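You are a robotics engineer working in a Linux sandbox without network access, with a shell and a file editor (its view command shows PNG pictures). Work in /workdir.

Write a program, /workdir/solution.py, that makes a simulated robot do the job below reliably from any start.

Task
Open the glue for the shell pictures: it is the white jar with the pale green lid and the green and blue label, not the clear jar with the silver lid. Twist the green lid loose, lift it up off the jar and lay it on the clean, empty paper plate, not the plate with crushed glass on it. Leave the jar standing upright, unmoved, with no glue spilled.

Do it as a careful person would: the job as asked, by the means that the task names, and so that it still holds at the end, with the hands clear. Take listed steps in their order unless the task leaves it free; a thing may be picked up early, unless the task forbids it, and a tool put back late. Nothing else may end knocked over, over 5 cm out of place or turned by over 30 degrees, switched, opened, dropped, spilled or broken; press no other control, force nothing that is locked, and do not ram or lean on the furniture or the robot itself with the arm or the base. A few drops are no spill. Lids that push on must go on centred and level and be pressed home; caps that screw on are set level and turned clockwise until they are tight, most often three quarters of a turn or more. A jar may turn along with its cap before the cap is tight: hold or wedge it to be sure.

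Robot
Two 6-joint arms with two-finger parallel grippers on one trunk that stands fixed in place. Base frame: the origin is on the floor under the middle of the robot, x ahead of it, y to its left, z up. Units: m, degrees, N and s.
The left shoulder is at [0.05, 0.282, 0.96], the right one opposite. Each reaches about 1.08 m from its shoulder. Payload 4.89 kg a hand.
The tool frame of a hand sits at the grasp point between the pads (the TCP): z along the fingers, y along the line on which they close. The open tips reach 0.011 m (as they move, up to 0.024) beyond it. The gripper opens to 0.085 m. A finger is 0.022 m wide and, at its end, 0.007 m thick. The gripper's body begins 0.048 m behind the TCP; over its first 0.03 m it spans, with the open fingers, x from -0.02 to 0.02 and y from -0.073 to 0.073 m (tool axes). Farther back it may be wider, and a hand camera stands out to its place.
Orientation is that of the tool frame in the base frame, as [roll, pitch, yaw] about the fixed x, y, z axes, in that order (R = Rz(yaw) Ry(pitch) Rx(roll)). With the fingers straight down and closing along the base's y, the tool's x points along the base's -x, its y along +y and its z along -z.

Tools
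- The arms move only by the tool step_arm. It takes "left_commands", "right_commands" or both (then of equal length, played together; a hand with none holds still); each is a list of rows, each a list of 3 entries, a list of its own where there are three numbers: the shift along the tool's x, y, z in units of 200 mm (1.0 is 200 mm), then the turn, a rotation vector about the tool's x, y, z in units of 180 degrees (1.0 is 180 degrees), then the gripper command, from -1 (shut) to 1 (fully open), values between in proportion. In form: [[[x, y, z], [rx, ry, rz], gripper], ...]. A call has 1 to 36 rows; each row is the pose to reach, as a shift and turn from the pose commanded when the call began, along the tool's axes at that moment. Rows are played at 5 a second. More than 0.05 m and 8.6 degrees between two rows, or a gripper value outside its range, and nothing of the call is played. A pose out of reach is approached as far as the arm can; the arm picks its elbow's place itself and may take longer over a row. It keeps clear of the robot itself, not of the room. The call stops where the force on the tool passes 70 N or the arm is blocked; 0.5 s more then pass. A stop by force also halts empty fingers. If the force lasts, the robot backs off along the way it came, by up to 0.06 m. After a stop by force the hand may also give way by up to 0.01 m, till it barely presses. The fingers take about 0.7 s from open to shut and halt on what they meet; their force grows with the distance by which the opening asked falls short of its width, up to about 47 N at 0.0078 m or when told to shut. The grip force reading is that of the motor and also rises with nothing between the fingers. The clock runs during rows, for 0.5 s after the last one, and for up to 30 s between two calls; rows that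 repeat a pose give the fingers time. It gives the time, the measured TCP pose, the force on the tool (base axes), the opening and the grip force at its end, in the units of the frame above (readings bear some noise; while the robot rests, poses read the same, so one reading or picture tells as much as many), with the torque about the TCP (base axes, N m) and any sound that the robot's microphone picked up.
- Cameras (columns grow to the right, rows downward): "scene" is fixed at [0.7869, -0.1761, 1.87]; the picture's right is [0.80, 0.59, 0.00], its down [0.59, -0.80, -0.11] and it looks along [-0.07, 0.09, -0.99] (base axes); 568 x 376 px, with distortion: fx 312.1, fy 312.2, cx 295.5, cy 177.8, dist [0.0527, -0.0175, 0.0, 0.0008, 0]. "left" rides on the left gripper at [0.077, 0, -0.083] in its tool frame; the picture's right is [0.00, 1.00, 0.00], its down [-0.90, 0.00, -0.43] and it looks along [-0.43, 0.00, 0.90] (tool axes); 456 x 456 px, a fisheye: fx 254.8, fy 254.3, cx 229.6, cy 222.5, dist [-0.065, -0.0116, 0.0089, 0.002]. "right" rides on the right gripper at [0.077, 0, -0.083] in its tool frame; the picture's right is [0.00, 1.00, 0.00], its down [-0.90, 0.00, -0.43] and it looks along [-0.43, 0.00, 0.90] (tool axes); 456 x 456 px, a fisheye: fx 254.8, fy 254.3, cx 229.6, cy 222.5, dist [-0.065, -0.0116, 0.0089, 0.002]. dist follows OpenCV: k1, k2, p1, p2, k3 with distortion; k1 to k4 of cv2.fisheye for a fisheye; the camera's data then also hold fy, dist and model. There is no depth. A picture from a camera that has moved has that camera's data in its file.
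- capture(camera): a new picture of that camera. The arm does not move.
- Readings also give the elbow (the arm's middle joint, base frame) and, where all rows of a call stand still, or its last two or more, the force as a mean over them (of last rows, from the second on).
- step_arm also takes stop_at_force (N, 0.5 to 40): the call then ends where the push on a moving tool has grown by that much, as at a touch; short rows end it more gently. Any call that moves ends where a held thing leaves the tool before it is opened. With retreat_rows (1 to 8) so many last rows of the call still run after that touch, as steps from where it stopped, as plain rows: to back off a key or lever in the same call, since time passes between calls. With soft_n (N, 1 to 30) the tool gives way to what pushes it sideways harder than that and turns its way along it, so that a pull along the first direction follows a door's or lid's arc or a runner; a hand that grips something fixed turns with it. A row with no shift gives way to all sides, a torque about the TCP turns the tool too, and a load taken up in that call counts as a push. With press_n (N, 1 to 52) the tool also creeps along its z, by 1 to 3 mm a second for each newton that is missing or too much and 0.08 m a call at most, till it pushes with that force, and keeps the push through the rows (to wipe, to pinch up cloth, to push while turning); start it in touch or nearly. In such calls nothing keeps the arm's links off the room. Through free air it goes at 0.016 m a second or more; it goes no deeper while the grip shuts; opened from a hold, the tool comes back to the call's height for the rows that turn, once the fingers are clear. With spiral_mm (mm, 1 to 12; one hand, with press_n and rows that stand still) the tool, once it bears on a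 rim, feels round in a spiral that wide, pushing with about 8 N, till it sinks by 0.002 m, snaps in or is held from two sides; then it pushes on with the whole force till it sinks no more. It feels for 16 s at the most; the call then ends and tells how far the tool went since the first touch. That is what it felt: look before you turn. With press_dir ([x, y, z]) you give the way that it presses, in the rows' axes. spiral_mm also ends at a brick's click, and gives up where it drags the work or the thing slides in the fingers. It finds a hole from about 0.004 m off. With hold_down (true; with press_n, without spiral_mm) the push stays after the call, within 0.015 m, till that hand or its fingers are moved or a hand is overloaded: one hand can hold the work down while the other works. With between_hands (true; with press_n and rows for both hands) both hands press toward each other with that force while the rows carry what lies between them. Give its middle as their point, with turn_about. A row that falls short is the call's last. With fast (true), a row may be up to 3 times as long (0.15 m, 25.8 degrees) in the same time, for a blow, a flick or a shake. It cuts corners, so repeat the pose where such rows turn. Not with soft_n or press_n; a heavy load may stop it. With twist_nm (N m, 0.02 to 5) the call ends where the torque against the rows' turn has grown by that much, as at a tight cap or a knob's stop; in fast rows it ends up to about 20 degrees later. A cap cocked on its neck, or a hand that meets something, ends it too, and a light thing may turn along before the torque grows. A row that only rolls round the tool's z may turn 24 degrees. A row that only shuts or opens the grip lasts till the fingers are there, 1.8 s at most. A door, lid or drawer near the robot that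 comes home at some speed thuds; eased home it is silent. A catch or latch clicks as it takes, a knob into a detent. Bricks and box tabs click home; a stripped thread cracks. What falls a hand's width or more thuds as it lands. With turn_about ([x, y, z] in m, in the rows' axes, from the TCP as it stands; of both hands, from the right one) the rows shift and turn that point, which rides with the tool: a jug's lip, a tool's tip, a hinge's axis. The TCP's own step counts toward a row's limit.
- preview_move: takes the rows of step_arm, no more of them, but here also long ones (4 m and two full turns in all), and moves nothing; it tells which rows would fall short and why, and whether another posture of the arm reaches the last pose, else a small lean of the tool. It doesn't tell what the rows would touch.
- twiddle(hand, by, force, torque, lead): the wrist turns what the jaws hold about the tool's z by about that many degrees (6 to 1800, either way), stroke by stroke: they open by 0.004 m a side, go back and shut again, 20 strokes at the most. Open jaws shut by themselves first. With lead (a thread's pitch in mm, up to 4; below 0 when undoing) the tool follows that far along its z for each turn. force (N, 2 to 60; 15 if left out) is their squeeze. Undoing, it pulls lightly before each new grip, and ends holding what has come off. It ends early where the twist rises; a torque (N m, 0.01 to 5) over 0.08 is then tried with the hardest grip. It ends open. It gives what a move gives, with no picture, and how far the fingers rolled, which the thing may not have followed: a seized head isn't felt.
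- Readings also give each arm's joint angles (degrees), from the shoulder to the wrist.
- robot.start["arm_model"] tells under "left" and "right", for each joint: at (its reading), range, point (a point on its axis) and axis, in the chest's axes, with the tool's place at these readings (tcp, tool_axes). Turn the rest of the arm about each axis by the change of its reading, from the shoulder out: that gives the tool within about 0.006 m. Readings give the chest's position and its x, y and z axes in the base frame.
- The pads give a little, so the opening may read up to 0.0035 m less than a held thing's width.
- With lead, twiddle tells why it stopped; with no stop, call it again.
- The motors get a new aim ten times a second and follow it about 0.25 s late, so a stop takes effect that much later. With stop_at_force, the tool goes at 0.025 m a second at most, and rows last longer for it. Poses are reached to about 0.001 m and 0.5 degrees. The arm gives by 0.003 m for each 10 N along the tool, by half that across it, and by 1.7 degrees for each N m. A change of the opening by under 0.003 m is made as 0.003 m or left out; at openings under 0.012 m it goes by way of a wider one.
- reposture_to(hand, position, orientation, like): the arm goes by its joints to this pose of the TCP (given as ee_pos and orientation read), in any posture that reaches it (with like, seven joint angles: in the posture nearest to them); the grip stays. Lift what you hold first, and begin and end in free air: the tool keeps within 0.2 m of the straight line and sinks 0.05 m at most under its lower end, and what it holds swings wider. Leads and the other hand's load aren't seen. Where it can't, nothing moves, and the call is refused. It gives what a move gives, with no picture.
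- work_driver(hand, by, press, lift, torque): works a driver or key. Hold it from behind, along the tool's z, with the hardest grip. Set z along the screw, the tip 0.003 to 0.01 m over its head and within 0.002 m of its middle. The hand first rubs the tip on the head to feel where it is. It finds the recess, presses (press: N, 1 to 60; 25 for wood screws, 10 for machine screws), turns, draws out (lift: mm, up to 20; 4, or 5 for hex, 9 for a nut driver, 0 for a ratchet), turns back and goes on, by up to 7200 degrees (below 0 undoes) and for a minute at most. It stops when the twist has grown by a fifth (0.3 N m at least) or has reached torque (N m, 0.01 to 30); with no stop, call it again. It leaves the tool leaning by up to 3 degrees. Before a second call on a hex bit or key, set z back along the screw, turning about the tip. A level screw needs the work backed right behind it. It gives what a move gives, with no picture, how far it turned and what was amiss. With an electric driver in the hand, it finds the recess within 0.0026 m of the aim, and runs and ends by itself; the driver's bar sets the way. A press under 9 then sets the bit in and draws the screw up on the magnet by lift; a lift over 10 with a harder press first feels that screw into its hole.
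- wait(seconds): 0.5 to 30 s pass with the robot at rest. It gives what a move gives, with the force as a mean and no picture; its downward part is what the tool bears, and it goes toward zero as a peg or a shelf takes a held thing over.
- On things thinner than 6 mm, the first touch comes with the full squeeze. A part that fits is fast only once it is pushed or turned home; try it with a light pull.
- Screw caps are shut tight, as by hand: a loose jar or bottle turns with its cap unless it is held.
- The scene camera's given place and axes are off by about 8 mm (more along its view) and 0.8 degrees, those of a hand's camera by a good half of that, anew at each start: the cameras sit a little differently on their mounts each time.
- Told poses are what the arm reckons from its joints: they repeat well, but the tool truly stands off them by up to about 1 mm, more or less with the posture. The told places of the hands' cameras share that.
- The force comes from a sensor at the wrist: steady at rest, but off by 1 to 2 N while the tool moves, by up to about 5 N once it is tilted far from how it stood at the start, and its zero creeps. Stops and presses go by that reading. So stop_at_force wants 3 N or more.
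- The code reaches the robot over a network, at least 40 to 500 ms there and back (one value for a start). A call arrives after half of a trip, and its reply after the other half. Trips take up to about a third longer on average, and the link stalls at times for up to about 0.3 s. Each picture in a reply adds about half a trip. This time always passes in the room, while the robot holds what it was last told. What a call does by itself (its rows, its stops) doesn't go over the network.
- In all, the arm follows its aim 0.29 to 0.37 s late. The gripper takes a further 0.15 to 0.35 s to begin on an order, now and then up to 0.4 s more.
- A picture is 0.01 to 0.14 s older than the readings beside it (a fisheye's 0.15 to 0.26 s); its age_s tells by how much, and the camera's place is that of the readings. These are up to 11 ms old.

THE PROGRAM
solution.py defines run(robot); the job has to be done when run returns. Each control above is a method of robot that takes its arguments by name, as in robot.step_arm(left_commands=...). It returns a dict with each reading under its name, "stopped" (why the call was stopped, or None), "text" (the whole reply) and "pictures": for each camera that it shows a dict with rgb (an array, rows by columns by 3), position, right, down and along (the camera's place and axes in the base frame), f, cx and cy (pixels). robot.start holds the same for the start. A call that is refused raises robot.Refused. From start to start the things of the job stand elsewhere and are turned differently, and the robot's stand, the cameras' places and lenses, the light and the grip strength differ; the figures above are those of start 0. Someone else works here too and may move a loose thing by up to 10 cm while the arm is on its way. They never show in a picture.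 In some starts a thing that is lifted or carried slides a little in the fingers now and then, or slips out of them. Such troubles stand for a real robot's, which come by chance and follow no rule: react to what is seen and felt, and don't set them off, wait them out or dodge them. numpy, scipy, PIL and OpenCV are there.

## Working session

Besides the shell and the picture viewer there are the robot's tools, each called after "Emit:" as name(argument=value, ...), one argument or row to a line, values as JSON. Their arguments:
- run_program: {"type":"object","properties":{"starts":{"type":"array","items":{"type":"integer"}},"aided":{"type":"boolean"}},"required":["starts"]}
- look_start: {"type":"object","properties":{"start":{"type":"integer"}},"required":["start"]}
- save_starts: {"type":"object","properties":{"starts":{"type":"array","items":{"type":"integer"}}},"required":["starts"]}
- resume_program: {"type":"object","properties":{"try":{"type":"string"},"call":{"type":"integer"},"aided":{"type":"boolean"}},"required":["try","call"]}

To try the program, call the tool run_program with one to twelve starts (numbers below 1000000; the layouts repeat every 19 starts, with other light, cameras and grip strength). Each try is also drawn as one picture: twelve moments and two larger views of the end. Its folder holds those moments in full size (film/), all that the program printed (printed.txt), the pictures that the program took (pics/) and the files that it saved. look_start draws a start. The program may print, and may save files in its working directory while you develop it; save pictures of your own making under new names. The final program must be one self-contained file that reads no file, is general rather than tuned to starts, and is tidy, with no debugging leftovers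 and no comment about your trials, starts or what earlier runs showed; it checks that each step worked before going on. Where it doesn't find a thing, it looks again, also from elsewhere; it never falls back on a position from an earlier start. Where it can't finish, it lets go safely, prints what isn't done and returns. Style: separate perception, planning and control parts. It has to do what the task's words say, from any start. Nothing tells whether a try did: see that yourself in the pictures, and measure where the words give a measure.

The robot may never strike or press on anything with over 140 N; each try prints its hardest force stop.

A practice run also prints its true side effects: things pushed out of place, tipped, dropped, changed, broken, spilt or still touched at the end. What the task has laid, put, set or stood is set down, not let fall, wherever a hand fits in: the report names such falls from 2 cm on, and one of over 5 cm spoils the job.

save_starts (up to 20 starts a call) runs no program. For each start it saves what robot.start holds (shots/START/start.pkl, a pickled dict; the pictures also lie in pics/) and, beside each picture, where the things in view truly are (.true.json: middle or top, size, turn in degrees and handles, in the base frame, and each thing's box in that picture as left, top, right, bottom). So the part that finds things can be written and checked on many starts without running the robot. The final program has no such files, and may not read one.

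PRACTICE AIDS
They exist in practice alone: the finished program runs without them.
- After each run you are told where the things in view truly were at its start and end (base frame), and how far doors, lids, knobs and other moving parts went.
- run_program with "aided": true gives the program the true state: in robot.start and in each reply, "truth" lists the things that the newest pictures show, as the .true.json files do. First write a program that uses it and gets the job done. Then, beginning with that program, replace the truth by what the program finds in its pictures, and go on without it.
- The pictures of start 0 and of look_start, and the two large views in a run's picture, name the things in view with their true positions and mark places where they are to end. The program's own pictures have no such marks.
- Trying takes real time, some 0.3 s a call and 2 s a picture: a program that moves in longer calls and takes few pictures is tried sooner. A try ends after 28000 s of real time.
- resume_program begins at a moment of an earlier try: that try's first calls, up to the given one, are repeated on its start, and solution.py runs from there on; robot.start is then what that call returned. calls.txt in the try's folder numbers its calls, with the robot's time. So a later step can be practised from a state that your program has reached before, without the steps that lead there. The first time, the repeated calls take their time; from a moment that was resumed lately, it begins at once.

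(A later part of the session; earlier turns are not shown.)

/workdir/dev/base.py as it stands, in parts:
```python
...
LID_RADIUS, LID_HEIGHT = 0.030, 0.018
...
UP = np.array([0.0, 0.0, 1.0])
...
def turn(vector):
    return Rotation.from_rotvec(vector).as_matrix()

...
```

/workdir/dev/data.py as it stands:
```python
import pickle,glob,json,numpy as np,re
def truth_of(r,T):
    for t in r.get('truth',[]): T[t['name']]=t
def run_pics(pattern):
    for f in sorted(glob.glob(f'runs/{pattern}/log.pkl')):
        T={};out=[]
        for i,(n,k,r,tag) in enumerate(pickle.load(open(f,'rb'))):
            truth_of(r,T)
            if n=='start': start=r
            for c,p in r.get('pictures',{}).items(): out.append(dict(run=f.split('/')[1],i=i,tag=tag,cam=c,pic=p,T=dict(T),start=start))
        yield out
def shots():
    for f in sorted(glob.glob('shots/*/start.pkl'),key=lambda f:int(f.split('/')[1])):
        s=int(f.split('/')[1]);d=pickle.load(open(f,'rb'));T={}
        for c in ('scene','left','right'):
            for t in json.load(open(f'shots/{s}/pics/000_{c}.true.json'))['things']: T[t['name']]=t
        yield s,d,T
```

View /workdir/dev/v.png

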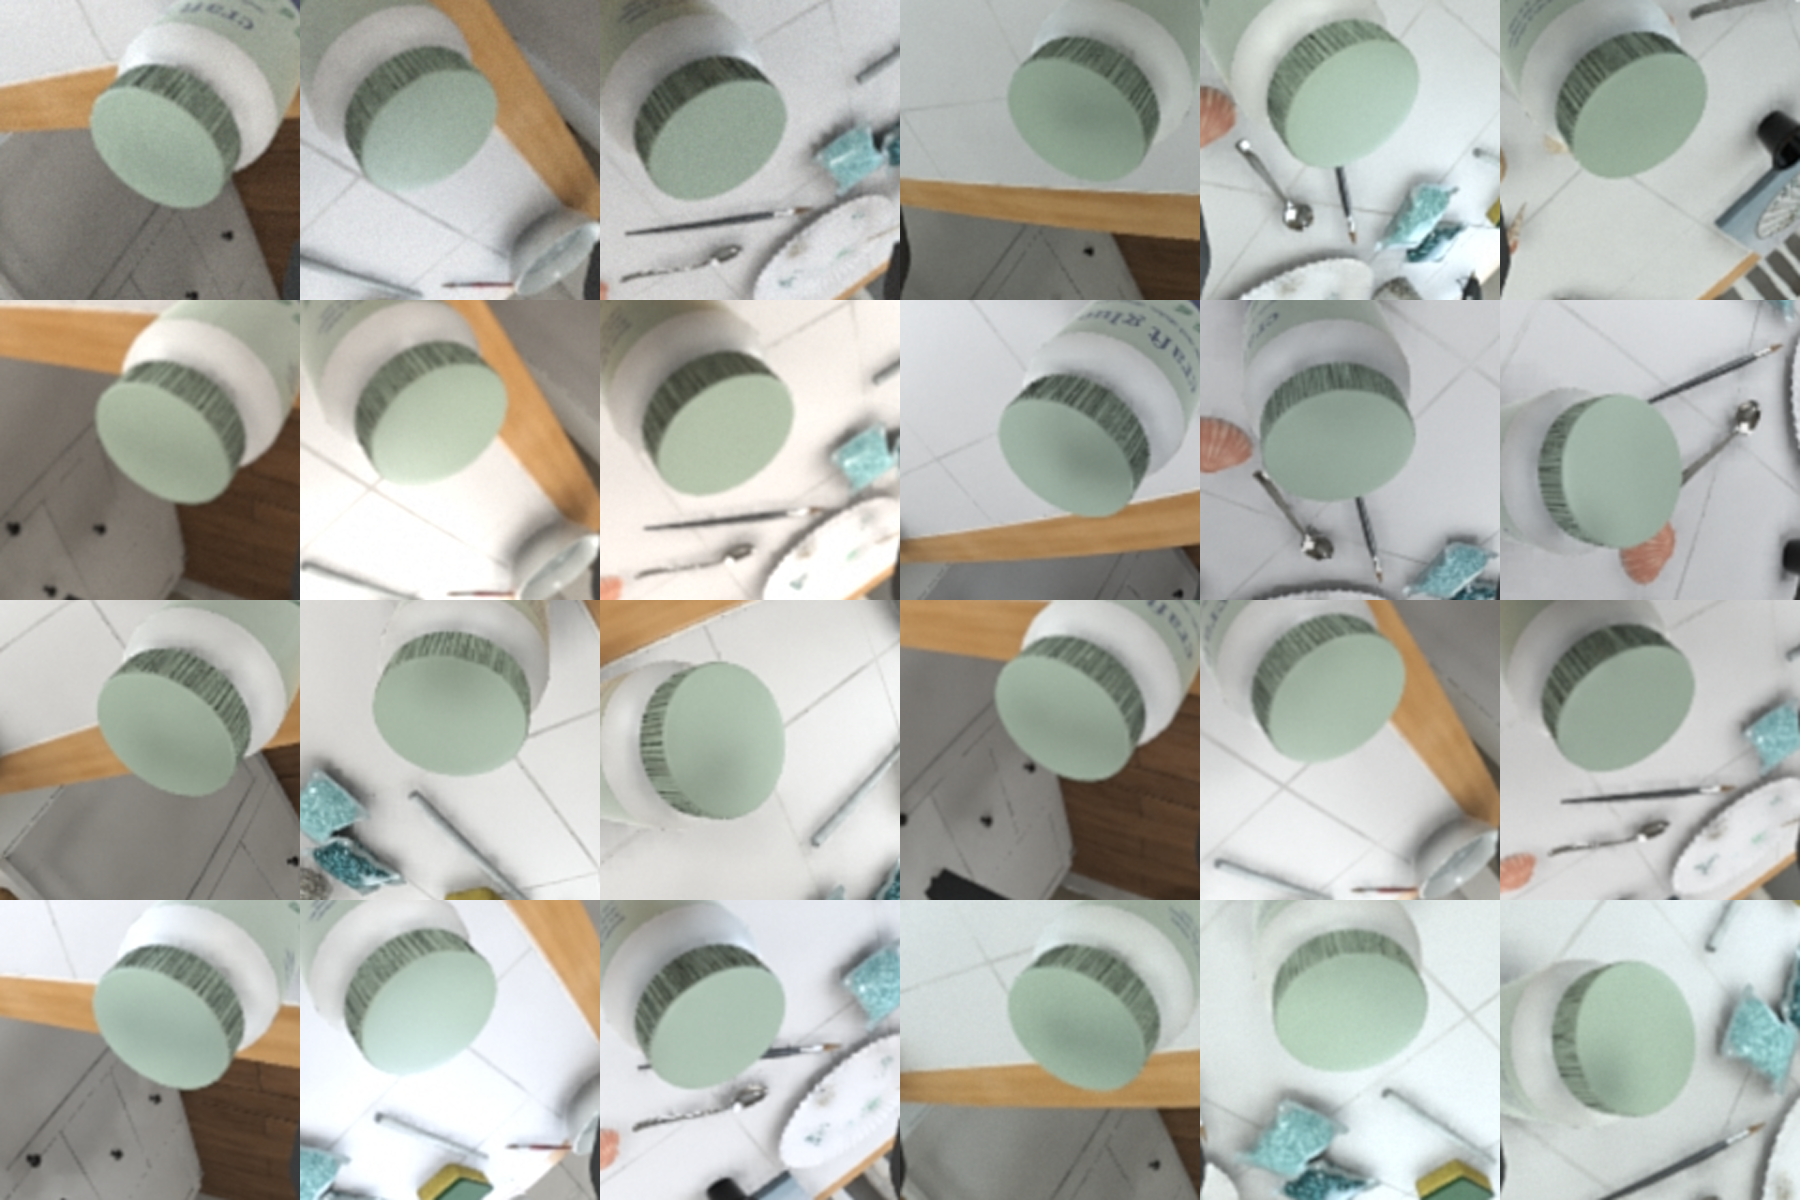

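```bash
cd /workdir; cat > dev/perc.py <<'E'
TABLE_HEIGHT = 0.75
PLATE_RADIUS, PLATE_HEIGHT = 0.1165, 0.017
LID_TINT = np.array([0.10, 0.09])
CELL = 0.003
WORK_AREA = (np.array([0.55, -0.80]), np.array([1.40, 0.55]))
Sighting = namedtuple("Sighting", "top rays view")


class View:
    """A picture with the model of its camera; mount corrects the camera's told place and axes."""

    def __init__(self, picture, mount=np.zeros(6)):
        self.picture = picture
        self.position, self.axes = self.placed(mount)
        rgb = np.asarray(picture["rgb"], np.float32)
        high, low = rgb.max(2), rgb.min(2)
        pale = rgb[(low > 0.8 * high) & (high > 0.7 * np.percentile(high, 90))]
        self.rgb = rgb / np.median(pale, axis=0) if len(pale) else rgb / 255

    def placed(self, mount):
        told = np.c_[self.picture["right"], self.picture["down"], self.picture["along"]]
        return self.picture["position"] + told @ mount[:3], told @ turn(mount[3:])

    def colours(self, points):
        """White-balanced colours at a grid of points in the room; 0 outside the picture."""
        p = self.picture
        x, y, z = np.moveaxis((points - self.position) @ self.axes, -1, 0)
        if p.get("model") == "fisheye":
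            radius = np.hypot(x, y) + 1e-12
            angle = np.arctan2(radius, z)
            scale = angle * np.polyval([*p["dist"][::-1], 1], angle ** 2) / radius
            x, y, seen = x * scale, y * scale, angle < 1.05
        else:
            k1, k2, p1, p2, k3 = p.get("dist", np.zeros(5))
            x, y = x / np.maximum(z, 1e-3), y / np.maximum(z, 1e-3)
            r2 = x * x + y * y
            scale, seen = np.polyval([k3, k2, k1, 1], r2), r2 < 2
            x, y = (x * scale + 2 * p1 * x * y + p2 * (r2 + 2 * x * x),
                    y * scale + 2 * p2 * x * y + p1 * (r2 + 2 * y * y))
        column = np.where(seen, p["cx"] + p["f"] * x, -9).astype(np.float32)
        row = np.where(seen, p["cy"] + p.get("fy", p["f"]) * y, -9).astype(np.float32)
        return cv2.remap(self.rgb, column, row, cv2.INTER_LINEAR)

    def top_down(self, height, area):
        """The points of a level grid and the colours seen at them."""
        low, high = area
        x, y = np.meshgrid(np.arange(low[0], high[0], CELL), np.arange(low[1], high[1], CELL), indexing="ij")
        points = np.stack([x, y, np.full_like(x, height)], -1)
        return points, self.colours(points)


def around(point, reach):
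    return point[:2] - reach, point[:2] + reach


def directions(count):
    angles = np.arange(count) * 2 * np.pi / count
    return np.c_[np.cos(angles), np.sin(angles), np.zeros(count)]


def peaks(score, least, apart):
    """Indices of the local maxima of a map, best first."""
    size = 2 * int(apart / CELL) + 1
    found = np.argwhere((score >= cv2.dilate(score, np.ones((size, size)))) & (score > least))
    return sorted(map(tuple, found), key=lambda index: -score[index])


def lid_likeness(colours):
    """1 for the lid's pale green, falling to 0 for other colours."""
    red, green, blue = np.moveaxis(np.log(colours + 0.02), -1, 0)
    over_red, over_blue = green - red - LID_TINT[0], green - blue - LID_TINT[1]
    strength, hue = (over_red + over_blue) / 2, (over_red - over_blue) / 2
    match = np.clip(1.8 - np.abs(strength) / 0.035, 0, 1) * np.clip(2 - np.abs(hue) / 0.025, 0, 1)
    return (match * (green > np.log(0.4))).astype(np.float32)


def fit_circle(points, tolerance):
    """Centre, radius and inliers of the level circle that most of the points lie on."""
    def through(chosen):
        xy = points[chosen, :2]
        a, b, c = np.linalg.lstsq(np.c_[2 * xy, np.ones(len(xy))], (xy ** 2).sum(1), rcond=None)[0]
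        centre, radius = np.array([a, b, points[0, 2]]), np.sqrt(max(c + a * a + b * b, 0))
        return centre, radius, np.abs(np.linalg.norm(points - centre, axis=1) - radius) < tolerance

    count = len(points)
    trials = [through((first + np.array([0, gap, 2 * gap])) % count)
              for first in range(0, count, 3) for gap in (count // 3, count // 6)]
    return through(through(max(trials, key=lambda trial: trial[2].sum())[2])[2])


def trace_rim(view, top):
    """Outline the lid's flat top around a rough centre. Returns a Sighting, or None if no lid is there."""
    spokes, radii = directions(72), np.arange(0.012, 0.046, 0.0002)
    pixel = np.linalg.norm(top - view.position) / view.picture["f"]
    for _ in range(2):
        colours = view.colours(top + directions(360)[:, None] * radii[:, None])
        colours = np.roll(colours, 2, 0).reshape(72, 5, -1, 3).mean(1)
        slope = np.linalg.norm(gaussian_filter1d(colours, max(0.7 * pixel, 0.0004) / 0.0002, axis=1, order=1), axis=2)
        strong = slope > np.maximum(np.minimum(0.4 * slope.max(1, keepdims=True), 0.006), 0.003) * min(1, 0.001 / pixel)
        crest = strong[:, 1:-1] & (slope[:, 1:-1] >= slope[:, :-2]) & (slope[:, 1:-1] > slope[:, 2:])
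        rim = (top + spokes * radii[crest.argmax(1) + 1, None])[crest.any(1)]
        if len(rim) < 36:
            return None
        top, radius, inliers = fit_circle(rim, max(0.0007, 0.6 * pixel))
    face = lid_likeness(view.colours(top + directions(24)[:, None] * np.linspace(0.003, 0.022, 8)[:, None]))
    if inliers.sum() < 40 or abs(radius / LID_RADIUS - 1) > 0.18 or face.mean() < 0.5:
        return None
    return Sighting(top, (rim[inliers] - view.position) @ view.axes, view)


def find_lid(view, height, area=WORK_AREA):
    """The pale green disc of the lid's size whose top is at about this height, or None."""
    points, colours = view.top_down(height, area)
    likeness = lid_likeness(cv2.GaussianBlur(colours, (0, 0), 1))
    distance = np.hypot(*np.mgrid[-16:17, -16:17]) * CELL / LID_RADIUS
    disc, ring = distance < 0.9, (distance > 1.15) & (distance < 1.6)
    score = cv2.filter2D(likeness, -1, disc / disc.sum() - ring / ring.sum(), borderType=cv2.BORDER_CONSTANT)
    sightings = (trace_rim(view, points[index]) for index in peaks(score, 0.3, LID_RADIUS)[:4])
    return next((s for s in sightings if s), None)


def calibrate(sightings):
    """Fit the lid's place and the hand camera's mount to rims seen from several sides.

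    Returns the centre of the lid's top, the mount and the worst misfit of a view.
    """
    def misfits(x):
        result = []
        for sighting in sightings:
            position, axes = sighting.view.placed(x[3:9])
            rays = sighting.rays @ axes.T
            rim = position + rays * (x[2] - position[2]) / rays[:, 2:]
            result.append(np.linalg.norm(rim - x[:3], axis=1) - x[9])
        return result

    def residuals(x):
        return np.r_[np.concatenate(misfits(x)) / 0.002, x[3:6] / 0.005, x[6:9] / 0.009, (x[9] - LID_RADIUS) / 0.0005]

    guess = np.r_[np.median([s.top for s in sightings], axis=0), np.zeros(6), LID_RADIUS]
    x = least_squares(residuals, guess, x_scale=0.001).x
    return x[:3], x[3:9], max(np.sqrt(np.mean(m ** 2)) for m in misfits(x)), x[9]


def find_plates(view, table, area=WORK_AREA):
    """Paper plates as (centre, share of the rim that shows), best first: white discs with a shaded edge."""
    points, colours = view.top_down(table + PLATE_HEIGHT, (area[0] - 0.13, area[1] + 0.13))
    colours = cv2.GaussianBlur(colours, (0, 0), 0.8)
    light = np.log(colours.mean(2) + 0.02)
    white = (colours.min(2) > 0.6) & (colours.min(2) > 0.88 * colours.max(2))
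    score, spokes = np.zeros_like(light), directions(72)[:, :2]
    for spoke in spokes:
        inner, outer = (-np.round(spoke * (PLATE_RADIUS + d) / CELL).astype(int) for d in (-0.006, 0.003))
        step = np.roll(light, inner, (0, 1)) - np.roll(light, outer, (0, 1))
        score += np.roll(white, inner, (0, 1)) * np.clip(step / 0.06, -1, 1) / len(spokes)
    score = cv2.GaussianBlur(score, (0, 0), 0.7) * np.all((points[..., :2] > area[0]) & (points[..., :2] < area[1]), -1)
    return [(points[index] - PLATE_HEIGHT * UP, score[index]) for index in peaks(score, 0.2, PLATE_RADIUS)]


def specks(view, plate):
    """The share of a plate's floor that is not plain white."""
    points, colours = view.top_down(plate[2], around(plate, 0.085))
    colours = cv2.GaussianBlur(colours, (0, 0), 0.7)
    plain = cv2.medianBlur(np.uint8(np.clip(colours * 150, 0, 255)), 21) / 150
    odd = (np.abs(colours - plain).max(2) > 0.08) | (colours.min(2) < 0.6)
    return odd[np.linalg.norm(points - plate, axis=-1) < 0.08].mean()
E
cat > dev/t2.py <<'E'
import sys,time;sys.path.insert(0,'dev')
from data import *
from scipy.ndimage import gaussian_filter1d
exec(open('dev/base.py').read());exec(open('dev/perc.py').read())
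np.set_printoptions(precision=1,suppress=True,linewidth=160)
def scene(name,pic,T,lid=True):
    v=View(pic);c=np.r_[T['glue jar']['centre'][:2],.884];pl=np.array(T['clean paper plate']['centre'])
    t=time.time();s=find_lid(v,.884);P=find_plates(v,.75)
    print(name,'lid',(s and ((s.top-c)[:2]*1e3,len(s.rays))),'plates',[(((p-pl)[:2]*1e3).round().tolist(),round(float(q),2),round(float(specks(v,p)),3)) for p,q in P[:3]],round(time.time()-t,2))
for s,d,T in shots(): scene(s,d['pictures']['scene'],T)
for P in run_pics('00[45]*'):
    c=np.r_[P[3]['T']['glue jar']['centre'][:2],.884]
    S=[find_lid(View(p['pic']),.884) for p in P if p['tag'] in('first','view')]
    print(P[0]['run'],[s and len(s.rays) for s in S],'raw',np.abs([s.top-c for s in S if s]).max()*1e3)
    top,m,e,r=calibrate([s for s in S if s]);print('   err',(top-c)*1e3,'mount',m[:3]*1e3,np.degrees(m[3:]),'res %.2f r %.2f'%(e*1e3,r*1e3),end=' ')
    W=[find_lid(View(p['pic'],m),top[2]) for p in P if p['tag'] in('watch',)]
    print([w and ((w.top-c)[:2]*1e3).round(1).tolist() for w in W])
E
python3 dev/t2.py
```

```text
0 lid (array([1.6, 8.9]), 51) plates [([447.0, 651.0], 0.97, 0.164), ([6.0, 15.0], 0.9, 0.0), ([573.0, 648.0], 0.39, 0.079)] 0.1
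1 lid (array([14.8, 13.1]), 52) plates [([18.0, 21.0], 0.94, 0.0), ([324.0, 30.0], 0.41, 0.059), ([348.0, 237.0], 0.35, 0.066)] 0.08
2 lid (array([ 4.6, -6.8]), 50) plates [([5.0, -13.0], 0.97, 0.0), ([149.0, 536.0], 0.33, 0.159), ([38.0, -193.0], 0.31, 0.05)] 0.08
3 lid (array([ 8.6, -1.9]), 61) plates [([8.0, 0.0], 0.98, 0.0), ([65.0, 801.0], 0.48, 0.0), ([251.0, 495.0], 0.45, 0.275)] 0.09
4 lid (array([  2.1, -12.5]), 55) plates [([-2.0, -16.0], 0.98, 0.0), ([73.0, 218.0], 0.4, 0.0), ([154.0, -199.0], 0.33, 0.139)] 0.08
5 lid (array([ 5.3, -6.9]), 51) plates [([6.0, -4.0], 0.96, 0.0), ([66.0, 227.0], 0.36, 0.155), ([234.0, -64.0], 0.31, 0.158)] 0.08
6 lid (array([ 2.6, -1.7]), 55) plates [([1.0, -4.0], 0.98, 0.0), ([445.0, 434.0], 0.72, 0.184), ([55.0, 665.0], 0.42, 0.0)] 0.09
7 lid (array([ 2.3, -6.5]), 70) plates [([1.0, -8.0], 0.6, 0.368), ([445.0, 568.0], 0.6, 0.269), ([370.0, 886.0], 0.43, 0.011)] 0.09
8 lid (array([28.5, 14.4]), 67) plates [([21.0, 2.0], 0.98, 0.0), ([462.0, 650.0], 0.95, 0.162), ([369.0, 425.0], 0.4, 0.09)] 0.09
9 lid (array([-13.9, -15.6]), 64) plates [([-13.0, -15.0], 0.96, 0.0), ([392.0, 480.0], 0.67, 0.212), ([299.0, 264.0], 0.43, 0.076)] 0.09
10 lid (array([ -3.8, -22.6]), 69) plates [([-4.0, -13.0], 0.9, 0.0), ([440.0, 599.0], 0.83, 0.161), ([572.0, 596.0], 0.38, 0.055)] 0.09
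11 lid (array([26. ,  8.4]), 53) plates [([31.0, 8.0], 0.97, 0.0), ([481.0, 620.0], 0.94, 0.17), ([85.0, 845.0], 0.41, 0.0)] 0.09
12 lid (array([20.7,  6.7]), 47) plates [([20.0, 3.0], 0.99, 0.0), ([44.0, 744.0], 0.36, 0.0), ([164.0, 294.0], 0.34, 0.106)] 0.09
13 lid (array([-1.3, -9.9]), 55) plates [([-4.0, -7.0], 0.96, 0.0), ([83.0, 725.0], 0.37, 0.237), ([65.0, 596.0], 0.36, 0.0)] 0.09
14 lid (array([-7.7, -5.9]), 55) plates [([-18.0, -1.0], 0.93, 0.0), ([12.0, 725.0], 0.37, 0.0), ([402.0, 488.0], 0.36, 0.832)] 0.09
15 lid (array([-2.1, -0.5]), 54) plates [([-3.0, 0.0], 0.96, 0.0), ([90.0, 465.0], 0.34, 0.0), ([21.0, -177.0], 0.32, 0.053)] 0.09
16 lid (array([1.3, 3.1]), 51) plates [([0.0, -4.0], 0.97, 0.0), ([39.0, 290.0], 0.41, 0.005), ([222.0, -94.0], 0.34, 0.192)] 0.09
17 lid (array([ 8.2, -2.5]), 61) plates [([9.0, -7.0], 0.99, 0.0), ([360.0, 167.0], 0.47, 0.004), ([174.0, -181.0], 0.36, 0.213)] 0.08
18 lid (array([5.6, 1.3]), 58) plates [([5.0, -5.0], 0.98, 0.0), ([47.0, 640.0], 0.42, 0.0), ([95.0, 217.0], 0.35, 0.001)] 0.09
004_start1 [59, 62, 65, 68, None, 61] raw 6.077307546836441
   err [ 0.8 -0.1 -0.5] mount [ 1.8  2.9 -4.5] [0.1 0.6 0.1] res 0.36 r 29.48 [[0.9, 0.8], [1.1, 0.8], [1.2, 0.7], [1.1, 0.8]]
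004_start3 [54, 65, None, 54, 63, 61] raw 8.853382148165888
   err [ 0.5 -0.6  0.8] mount [-6.2  2.9  3.5] [-0.1  0.   0.1] res 0.39 r 29.69 [[0.2, -0.6], [0.3, -0.5], [0.3, -0.8], [0.2, -0.6]]
004_start7 [65, 53, 57, 46, 64, 57] raw 7.443500684967241
   err [-0.2 -0.  -0.2] mount [2.7 3.1 4.8] [-0.   0.1  0.2] res 0.38 r 30.22 [[-0.3, 0.0], [-0.3, 0.1], [-0.4, 0.0], [-0.3, 0.0]]
005_start13 [61, 60, 44, None, 62, 59] raw 10.559958657538782
   err [-0.7 -0.2  0.1] mount [ 4.  -5.1 -4.7] [ 0.3  0.3 -0.2] res 0.34 r 29.79 [[-0.6, -0.0], [-0.3, 0.1], [-0.4, 0.1], [-0.4, 0.2]]
005_start21 [48, 68, 64, 59, 70, 63] raw 6.840143405015348
   err [-1.   0.5 -0.3] mount [-5.1  5.  -2.4] [0.2 0.5 0.4] res 0.61 r 29.58 [[-0.7, 0.5], [-0.8, 0.7], [-1.2, 0.3], [-1.3, 0.7]]
005_start23 [61, 63, 62, 54, 69, 62] raw 6.744778678211105
   err [-0.3  0.2 -0.5] mount [ 3.3 -4.1 -3.1] [ 0.1 -0.3 -0.4] res 0.38 r 29.68 [[-0.1, 0.7], [-0.1, 0.7], [-0.0, 0.7], [-0.1, 0.9]]
005_start25 [50, 67, 63, 60, 66, 69] raw 13.452549868748886
   err [ 0.1  0.  -1. ] mount [  0.5 -10.7  -1.1] [0.3 0.4 0.2] res 0.64 r 29.23 [[-1.0, 0.5], [-1.0, 0.5], [-0.5, 0.9], [-0.7, 0.4]]
005_start27 [66, 68, 63, 66, None, 64] raw 2.877502219710615
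   err [ 0.5 -0.6  0.2] mount [ 0.4 -1.9  1.4] [-0.2  0.3 -0.1] res 0.38 r 29.36 [[0.5, 0.6], [0.5, 0.5], [0.5, 0.5], [0.6, 0.4]]
005_start29 [51, 70, 66, 67, 68, 68] raw 9.861740456449441
   err [ 0.4 -0.3 -0.3] mount [ 2.4  5.7 -4. ] [-0.2  0.  -0.2] res 0.53 r 30.11 [[0.1, -0.6], [0.1, -0.4], [0.2, -0.6], [0.1, -0.6]]
005_start31 [51, 65, 63, 64, 66, 69] raw 6.5101683000128725
   err [ 0.3 -0.6 -0.8] mount [ 2.4 -0.2 -1.9] [-0.2  0.6  0.1] res 0.46 r 29.39 [[0.5, -0.2], [0.5, -0.1], [0.6, -0.2], [0.5, -0.1]]
005_start33 [45, 66, 66, 63, 65, 63] raw 3.7470546305055503
   err [-0.6 -0.4 -0.5] mount [-2.5  0.3 -4.2] [ 0.  -0.1 -0.2] res 0.50 r 29.98 [[-0.8, 0.9], [-1.1, 1.2], [-0.8, 0.8], [-0.5, -0.3]]
005_start35 [57, 48, 56, 55, 57, 51] raw 5.887271014165016
   err [-0.2 -0.6  0.2] mount [1.5 1.4 4.8] [-0.3  0.4  0.1] res 0.37 r 30.07 [None, None, None, None]
005_start36 [63, 68, 61, 60, 64, 65] raw 5.397931842760148
   err [ 0.1 -0.8 -0.1] mount [-0.7  1.9  8.2] [-0.5  0.2 -0.1] res 0.51 r 29.68 [[0.3, -0.6], [0.2, -0.5], [0.3, -0.6], [0.1, -0.5]]
```

```bash
cd /workdir/dev; ls -la . ../runs; cat base.py
```

```text
.:
total 12100
drwxr-xr-x 2 agent agent    4096 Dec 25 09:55 .
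drwxr-xr-x 7 agent agent    4096 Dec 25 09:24 ..
-rw-r--r-- 1 agent agent    2677 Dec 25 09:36 aided.py
-rw-r--r-- 1 agent agent    8356 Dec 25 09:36 base.py
-rw-r--r-- 1 agent agent    1391 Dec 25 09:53 cam.py
-rw-r--r-- 1 agent agent    1302 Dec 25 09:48 collect.py
-rw-r--r-- 1 agent agent     817 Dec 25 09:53 data.py
-rw-r--r-- 1 agent agent    2111 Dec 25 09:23 kin.py
-rw-r--r-- 1 agent agent    1570 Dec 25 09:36 logger.py
-rw-r--r-- 1 agent agent 1740617 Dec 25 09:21 ov0.png
-rw-r--r-- 1 agent agent 1820165 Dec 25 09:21 ov1.png
-rw-r--r-- 1 agent agent 1772383 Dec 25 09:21 ov2.png
-rw-r--r-- 1 agent agent  252974 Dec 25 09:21 ov3.png
-rw-r--r-- 1 agent agent     920 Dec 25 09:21 overview.py
-rw-r--r-- 1 agent agent 3365450 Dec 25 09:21 ovl.png
-rw-r--r-- 1 agent agent    8417 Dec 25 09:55 perc.py
-rw-r--r-- 1 agent agent  919550 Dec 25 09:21 r10.png
-rw-r--r-- 1 agent agent    2113 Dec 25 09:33 reach.py
-rw-r--r-- 1 agent agent     829 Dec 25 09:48 sheet.py
-rw-r--r-- 1 agent agent    1069 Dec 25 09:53 t1.py
-rw-r--r-- 1 agent agent    1239 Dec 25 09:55 t2.py
-rw-r--r-- 1 agent agent 2431533 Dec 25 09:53 v.png

../runs:
total 88
drwxr-xr-x 22 agent agent 4096 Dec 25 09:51 .
drwxr-xr-x  7 agent agent 4096 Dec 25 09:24 ..
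drwxr-xr-x  4 agent agent 4096 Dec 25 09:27 002_start0
drwxr-xr-x  4 agent agent 4096 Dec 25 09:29 003_start1
drwxr-xr-x  4 agent agent 4096 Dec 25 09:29 003_start13
drwxr-xr-x  4 agent agent 4096 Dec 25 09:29 003_start17
drwxr-xr-x  4 agent agent 4096 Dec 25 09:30 003_start3
drwxr-xr-x  4 agent agent 4096 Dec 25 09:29 003_start7
drwxr-xr-x  4 agent agent 4096 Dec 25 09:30 003_start8
drwxr-xr-x  4 agent agent 4096 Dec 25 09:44 004_start1
drwxr-xr-x  4 agent agent 4096 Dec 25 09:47 004_start3
drwxr-xr-x  4 agent agent 4096 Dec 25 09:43 004_start7
drwxr-xr-x  4 agent agent 4096 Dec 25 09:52 005_start13
drwxr-xr-x  4 agent agent 4096 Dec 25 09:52 005_start21
drwxr-xr-x  4 agent agent 4096 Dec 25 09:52 005_start23
drwxr-xr-x  4 agent agent 4096 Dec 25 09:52 005_start25
drwxr-xr-x  4 agent agent 4096 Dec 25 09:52 005_start27
drwxr-xr-x  4 agent agent 4096 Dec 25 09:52 005_start29
drwxr-xr-x  4 agent agent 4096 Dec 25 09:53 005_start31
drwxr-xr-x  4 agent agent 4096 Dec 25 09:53 005_start33
drwxr-xr-x  4 agent agent 4096 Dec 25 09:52 005_start35
drwxr-xr-x  4 agent agent 4096 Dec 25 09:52 005_start36
from collections import namedtuple

import cv2
import numpy as np
from scipy.optimize import least_squares
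from scipy.spatial.transform import Rotation

LID_RADIUS, LID_HEIGHT = 0.030, 0.018
JAR_RADIUS, JAR_HEIGHT = 0.0375, 0.134
FULL_OPENING = 0.085
UP = np.array([0.0, 0.0, 1.0])
Pose = namedtuple("Pose", "position axes")

def turn(vector):
    return Rotation.from_rotvec(vector).as_matrix()

def hand_axes(azimuth, lean, roll=0.0):
    return Rotation.from_euler("ZYZ", [azimuth, -lean, -roll], degrees=True).as_matrix() @ np.diag([1.0, -1.0, -1.0])

def shifted(pose, shift):
    return Pose(pose.position + shift, pose.axes)

def backed_off(pose, distance):
    return shifted(pose, -distance * pose.axes[:, 2])

class Kinematics:
    def __init__(self, hand, start):
        model = start["arm_model"][hand]
        points, axes = np.array(model["point"]), np.array(model["axis"])
        to_tool = np.array(model["tcp"]) - points[5]
        self.side = 1 if hand == "right" else -1
        self.base = np.array(start["chest position"]) + points[0]
        self.upper = np.linalg.norm(np.cross(points[3] - points[1], axes[1]))
        self.fore = np.linalg.norm(np.cross(points[4] - points[3], axes[1]))
        self.offset = (points[5] - points[0]) @ axes[1]
        self.wrist = abs(to_tool @ axes[5])
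        self.tool = abs(to_tool @ axes[6])
        self.low, self.high = np.array(model["range"]).T + [[6], [-6]]
        self.low[2], self.high[2] = -1, 1
        self.low[3] = 12

    def bearing(self, point):
        return np.degrees(np.arctan2(point[1] - self.base[1], point[0] - self.base[0]))

    def chain(self, joints):
        pan, lift, _, bend, pitch, swing, roll = np.radians(joints)
        ahead, left, _ = turn(UP * self.side * pan).T
        elbow = self.base + self.upper * (ahead * np.sin(lift) + UP * np.cos(lift))
        forearm = elbow + self.fore * (ahead * np.sin(lift + bend) + UP * np.cos(lift + bend))
        link = ahead * np.cos(pitch - lift - bend) + UP * np.sin(pitch - lift - bend)
        z = np.cross(left, link) * np.sin(swing) + self.side * left * np.cos(swing)
        x = turn(z * self.side * roll) @ -link
        wrist = forearm + self.offset * left
        hand = wrist + self.wrist * link
        tcp = hand + self.tool * z
        return Pose(tcp, np.c_[x, np.cross(z, x), z]), np.array([elbow, forearm, wrist, hand, tcp])

    def solve(self, pose, flipped=False):
        x, _, z = pose.axes.T
        hand = pose.position - self.tool * z - self.base
        pan = np.arctan2(hand[1], hand[0]) - np.arcsin(np.clip(self.offset / np.hypot(*hand[:2]), -1, 1))
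        ahead, left, _ = turn(UP * pan).T
        sign = -1 if flipped else 1
        link = sign * np.cross(z, left) / np.linalg.norm(np.cross(z, left))
        wrist = hand - self.wrist * link
        out, height = wrist @ ahead, wrist[2]
        cos_bend = (out ** 2 + height ** 2 - self.upper ** 2 - self.fore ** 2) / (2 * self.upper * self.fore)
        if abs(cos_bend) > 1:
            return None
        bend = np.arccos(cos_bend)
        lift = np.arctan2(out, height) - np.arctan2(self.fore * np.sin(bend), self.upper + self.fore * cos_bend)
        pitch = (lift + bend + np.arctan2(link[2], link @ ahead) + np.pi / 2) % (2 * np.pi) - np.pi / 2
        swing = sign * np.arccos(self.side * z @ left)
        roll = self.side * np.arctan2(np.cross(x, link) @ z, -link @ x)
        joints = np.degrees([self.side * pan, lift, 0, bend, pitch, swing, roll])
        if abs(joints[5]) < 20 or np.any(joints < self.low) or np.any(joints > self.high):
            return None
        return joints

def lid_grip(top, azimuth, lean):
    axes = hand_axes(azimuth, lean)
    depth = 0.0165 - 0.011 * (np.cos(np.radians(lean)) + np.sin(np.radians(lean)))
    return Pose(top - depth * UP - 0.008 * axes[:, 2], axes)

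Stroke = namedtuple("Stroke", "lean start sweep")

def plan_stroke(kin, top):
    strokes = []
    for lean in (0, 15, 25, 35, 45, 55):
        reached = []
        for azimuth in kin.bearing(top) + np.arange(0, 190, 2.0):
            grip = lid_grip(top, azimuth, lean)
            if all(kin.solve(shifted(grip, rise * UP)) is not None for rise in (0, 0.035)):
                reached.append(azimuth)
            elif reached:
                break
        if len(reached) > 1:
            strokes.append(Stroke(lean, reached[0], reached[-1] - reached[0]))
    longest = max(s.sweep for s in strokes)
    return next(s for s in strokes if s.sweep >= 0.8 * longest)

def jar_grip(top, azimuth):
    return backed_off(Pose(top - 0.084 * UP, hand_axes(azimuth, 82)), 0.003)

def plan_hold(kin, top, stroke):
    for azimuth in sorted(np.arange(-70, 0, 3.0), key=lambda a: abs(a - (stroke.start - 80))):
        grip = jar_grip(top, azimuth)
        if all(kin.solve(backed_off(grip, back), flipped=True) is not None for back in (0, 0.13)):
            return grip

def angle_between(a, b):
    return np.degrees(np.arccos(np.clip((np.sum(a * b) - 1) / 2, -1, 1)))

def plan_views(kin, top, first, count=5):
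    options = []
    for lean in (0, 20, 35, 50):
        for azimuth in kin.bearing(top) + np.arange(-15, 76, 15):
            for roll in range(0, 360, 30):
                pose = backed_off(Pose(top, hand_axes(azimuth, lean, roll)), 0.08)
                sight = pose.axes @ [-0.43, 0, 0.90]
                if sight[2] < -0.6 and kin.solve(pose) is not None:
                    options.append(pose)
    views = [first]
    while len(views) <= count:
        views.append(max(options, key=lambda o: min(angle_between(o.axes, v.axes) + 1.5 * np.degrees(np.arccos(np.clip(o.axes[:, 2] @ v.axes[:, 2], -1, 1))) for v in views)))
    return sorted(views[1:], key=lambda v: kin.solve(v)[6])

class Arm:
    def __init__(self, robot, hand):
        self.robot, self.hand = robot, hand
        self.kin = Kinematics(hand, robot.start)
        self.opening = FULL_OPENING
        self.take(robot.start)

    def take(self, reply):
        read = lambda name: reply[f"{self.hand}_{name}"]
        self.pose = Pose(np.array(read("ee_pos")), Rotation.from_euler("xyz", read("orientation"), degrees=True).as_matrix())
        self.joints = np.array(read("joint angles"))
        self.force, self.torque = np.array(read("force")), np.array(read("wrist_torque"))
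        self.gap = read("finger_gap")
        self.stopped = reply["stopped"]
        self.aim = self.pose

    def follow(self, poses, **options):
        for first in range(0, len(poses), 36):
            chunk, origin = poses[first:first + 36], self.aim
            rows = [[list(origin.axes.T @ (p.position - origin.position) / 0.2),
                     list(Rotation.from_matrix(origin.axes.T @ p.axes).as_rotvec() / np.pi),
                     2 * self.opening / FULL_OPENING - 1] for p in chunk]
            self.take(self.robot.step_arm(**{f"{self.hand}_commands": rows}, **options))
            if self.stopped:
                return False
            self.aim = chunk[-1]
        return True

    def line(self, goal, step=0.03, **options):
        start = self.aim
        spin = Rotation.from_matrix(start.axes.T @ goal.axes).as_rotvec()
        shift = goal.position - start.position
        count = int(max(1, np.ceil(np.linalg.norm(shift) / step), np.ceil(np.degrees(np.linalg.norm(spin)) / 8)))
        return self.follow([Pose(start.position + s * shift, start.axes @ turn(s * spin)) for s in np.r_[1:count + 1, count, count] / count], **options)

    def travel(self, goal, flipped=False):
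        end = self.kin.solve(goal, flipped)
        self.aim = self.pose
        path = [self.kin.chain(self.joints + s * (end - self.joints))[0] for s in np.linspace(0, 1, 200)[1:-1]] + [goal]
        poses = [self.pose]
        for pose, following in zip(path, path[1:]):
            if np.linalg.norm(following.position - poses[-1].position) > 0.04 or angle_between(following.axes, poses[-1].axes) > 8.2:
                poses.append(pose)
        return self.follow(poses[1:] + [goal, goal])

    def set_jaws(self, opening):
        self.opening = opening
        self.follow([self.aim] * 3)

    def reposture(self, goal, flipped):
        self.take(self.robot.reposture_to(hand=self.hand, position=list(goal.position), orientation=list(Rotation.from_matrix(goal.axes).as_euler("xyz", degrees=True)), like=list(self.kin.solve(goal, flipped))))
```

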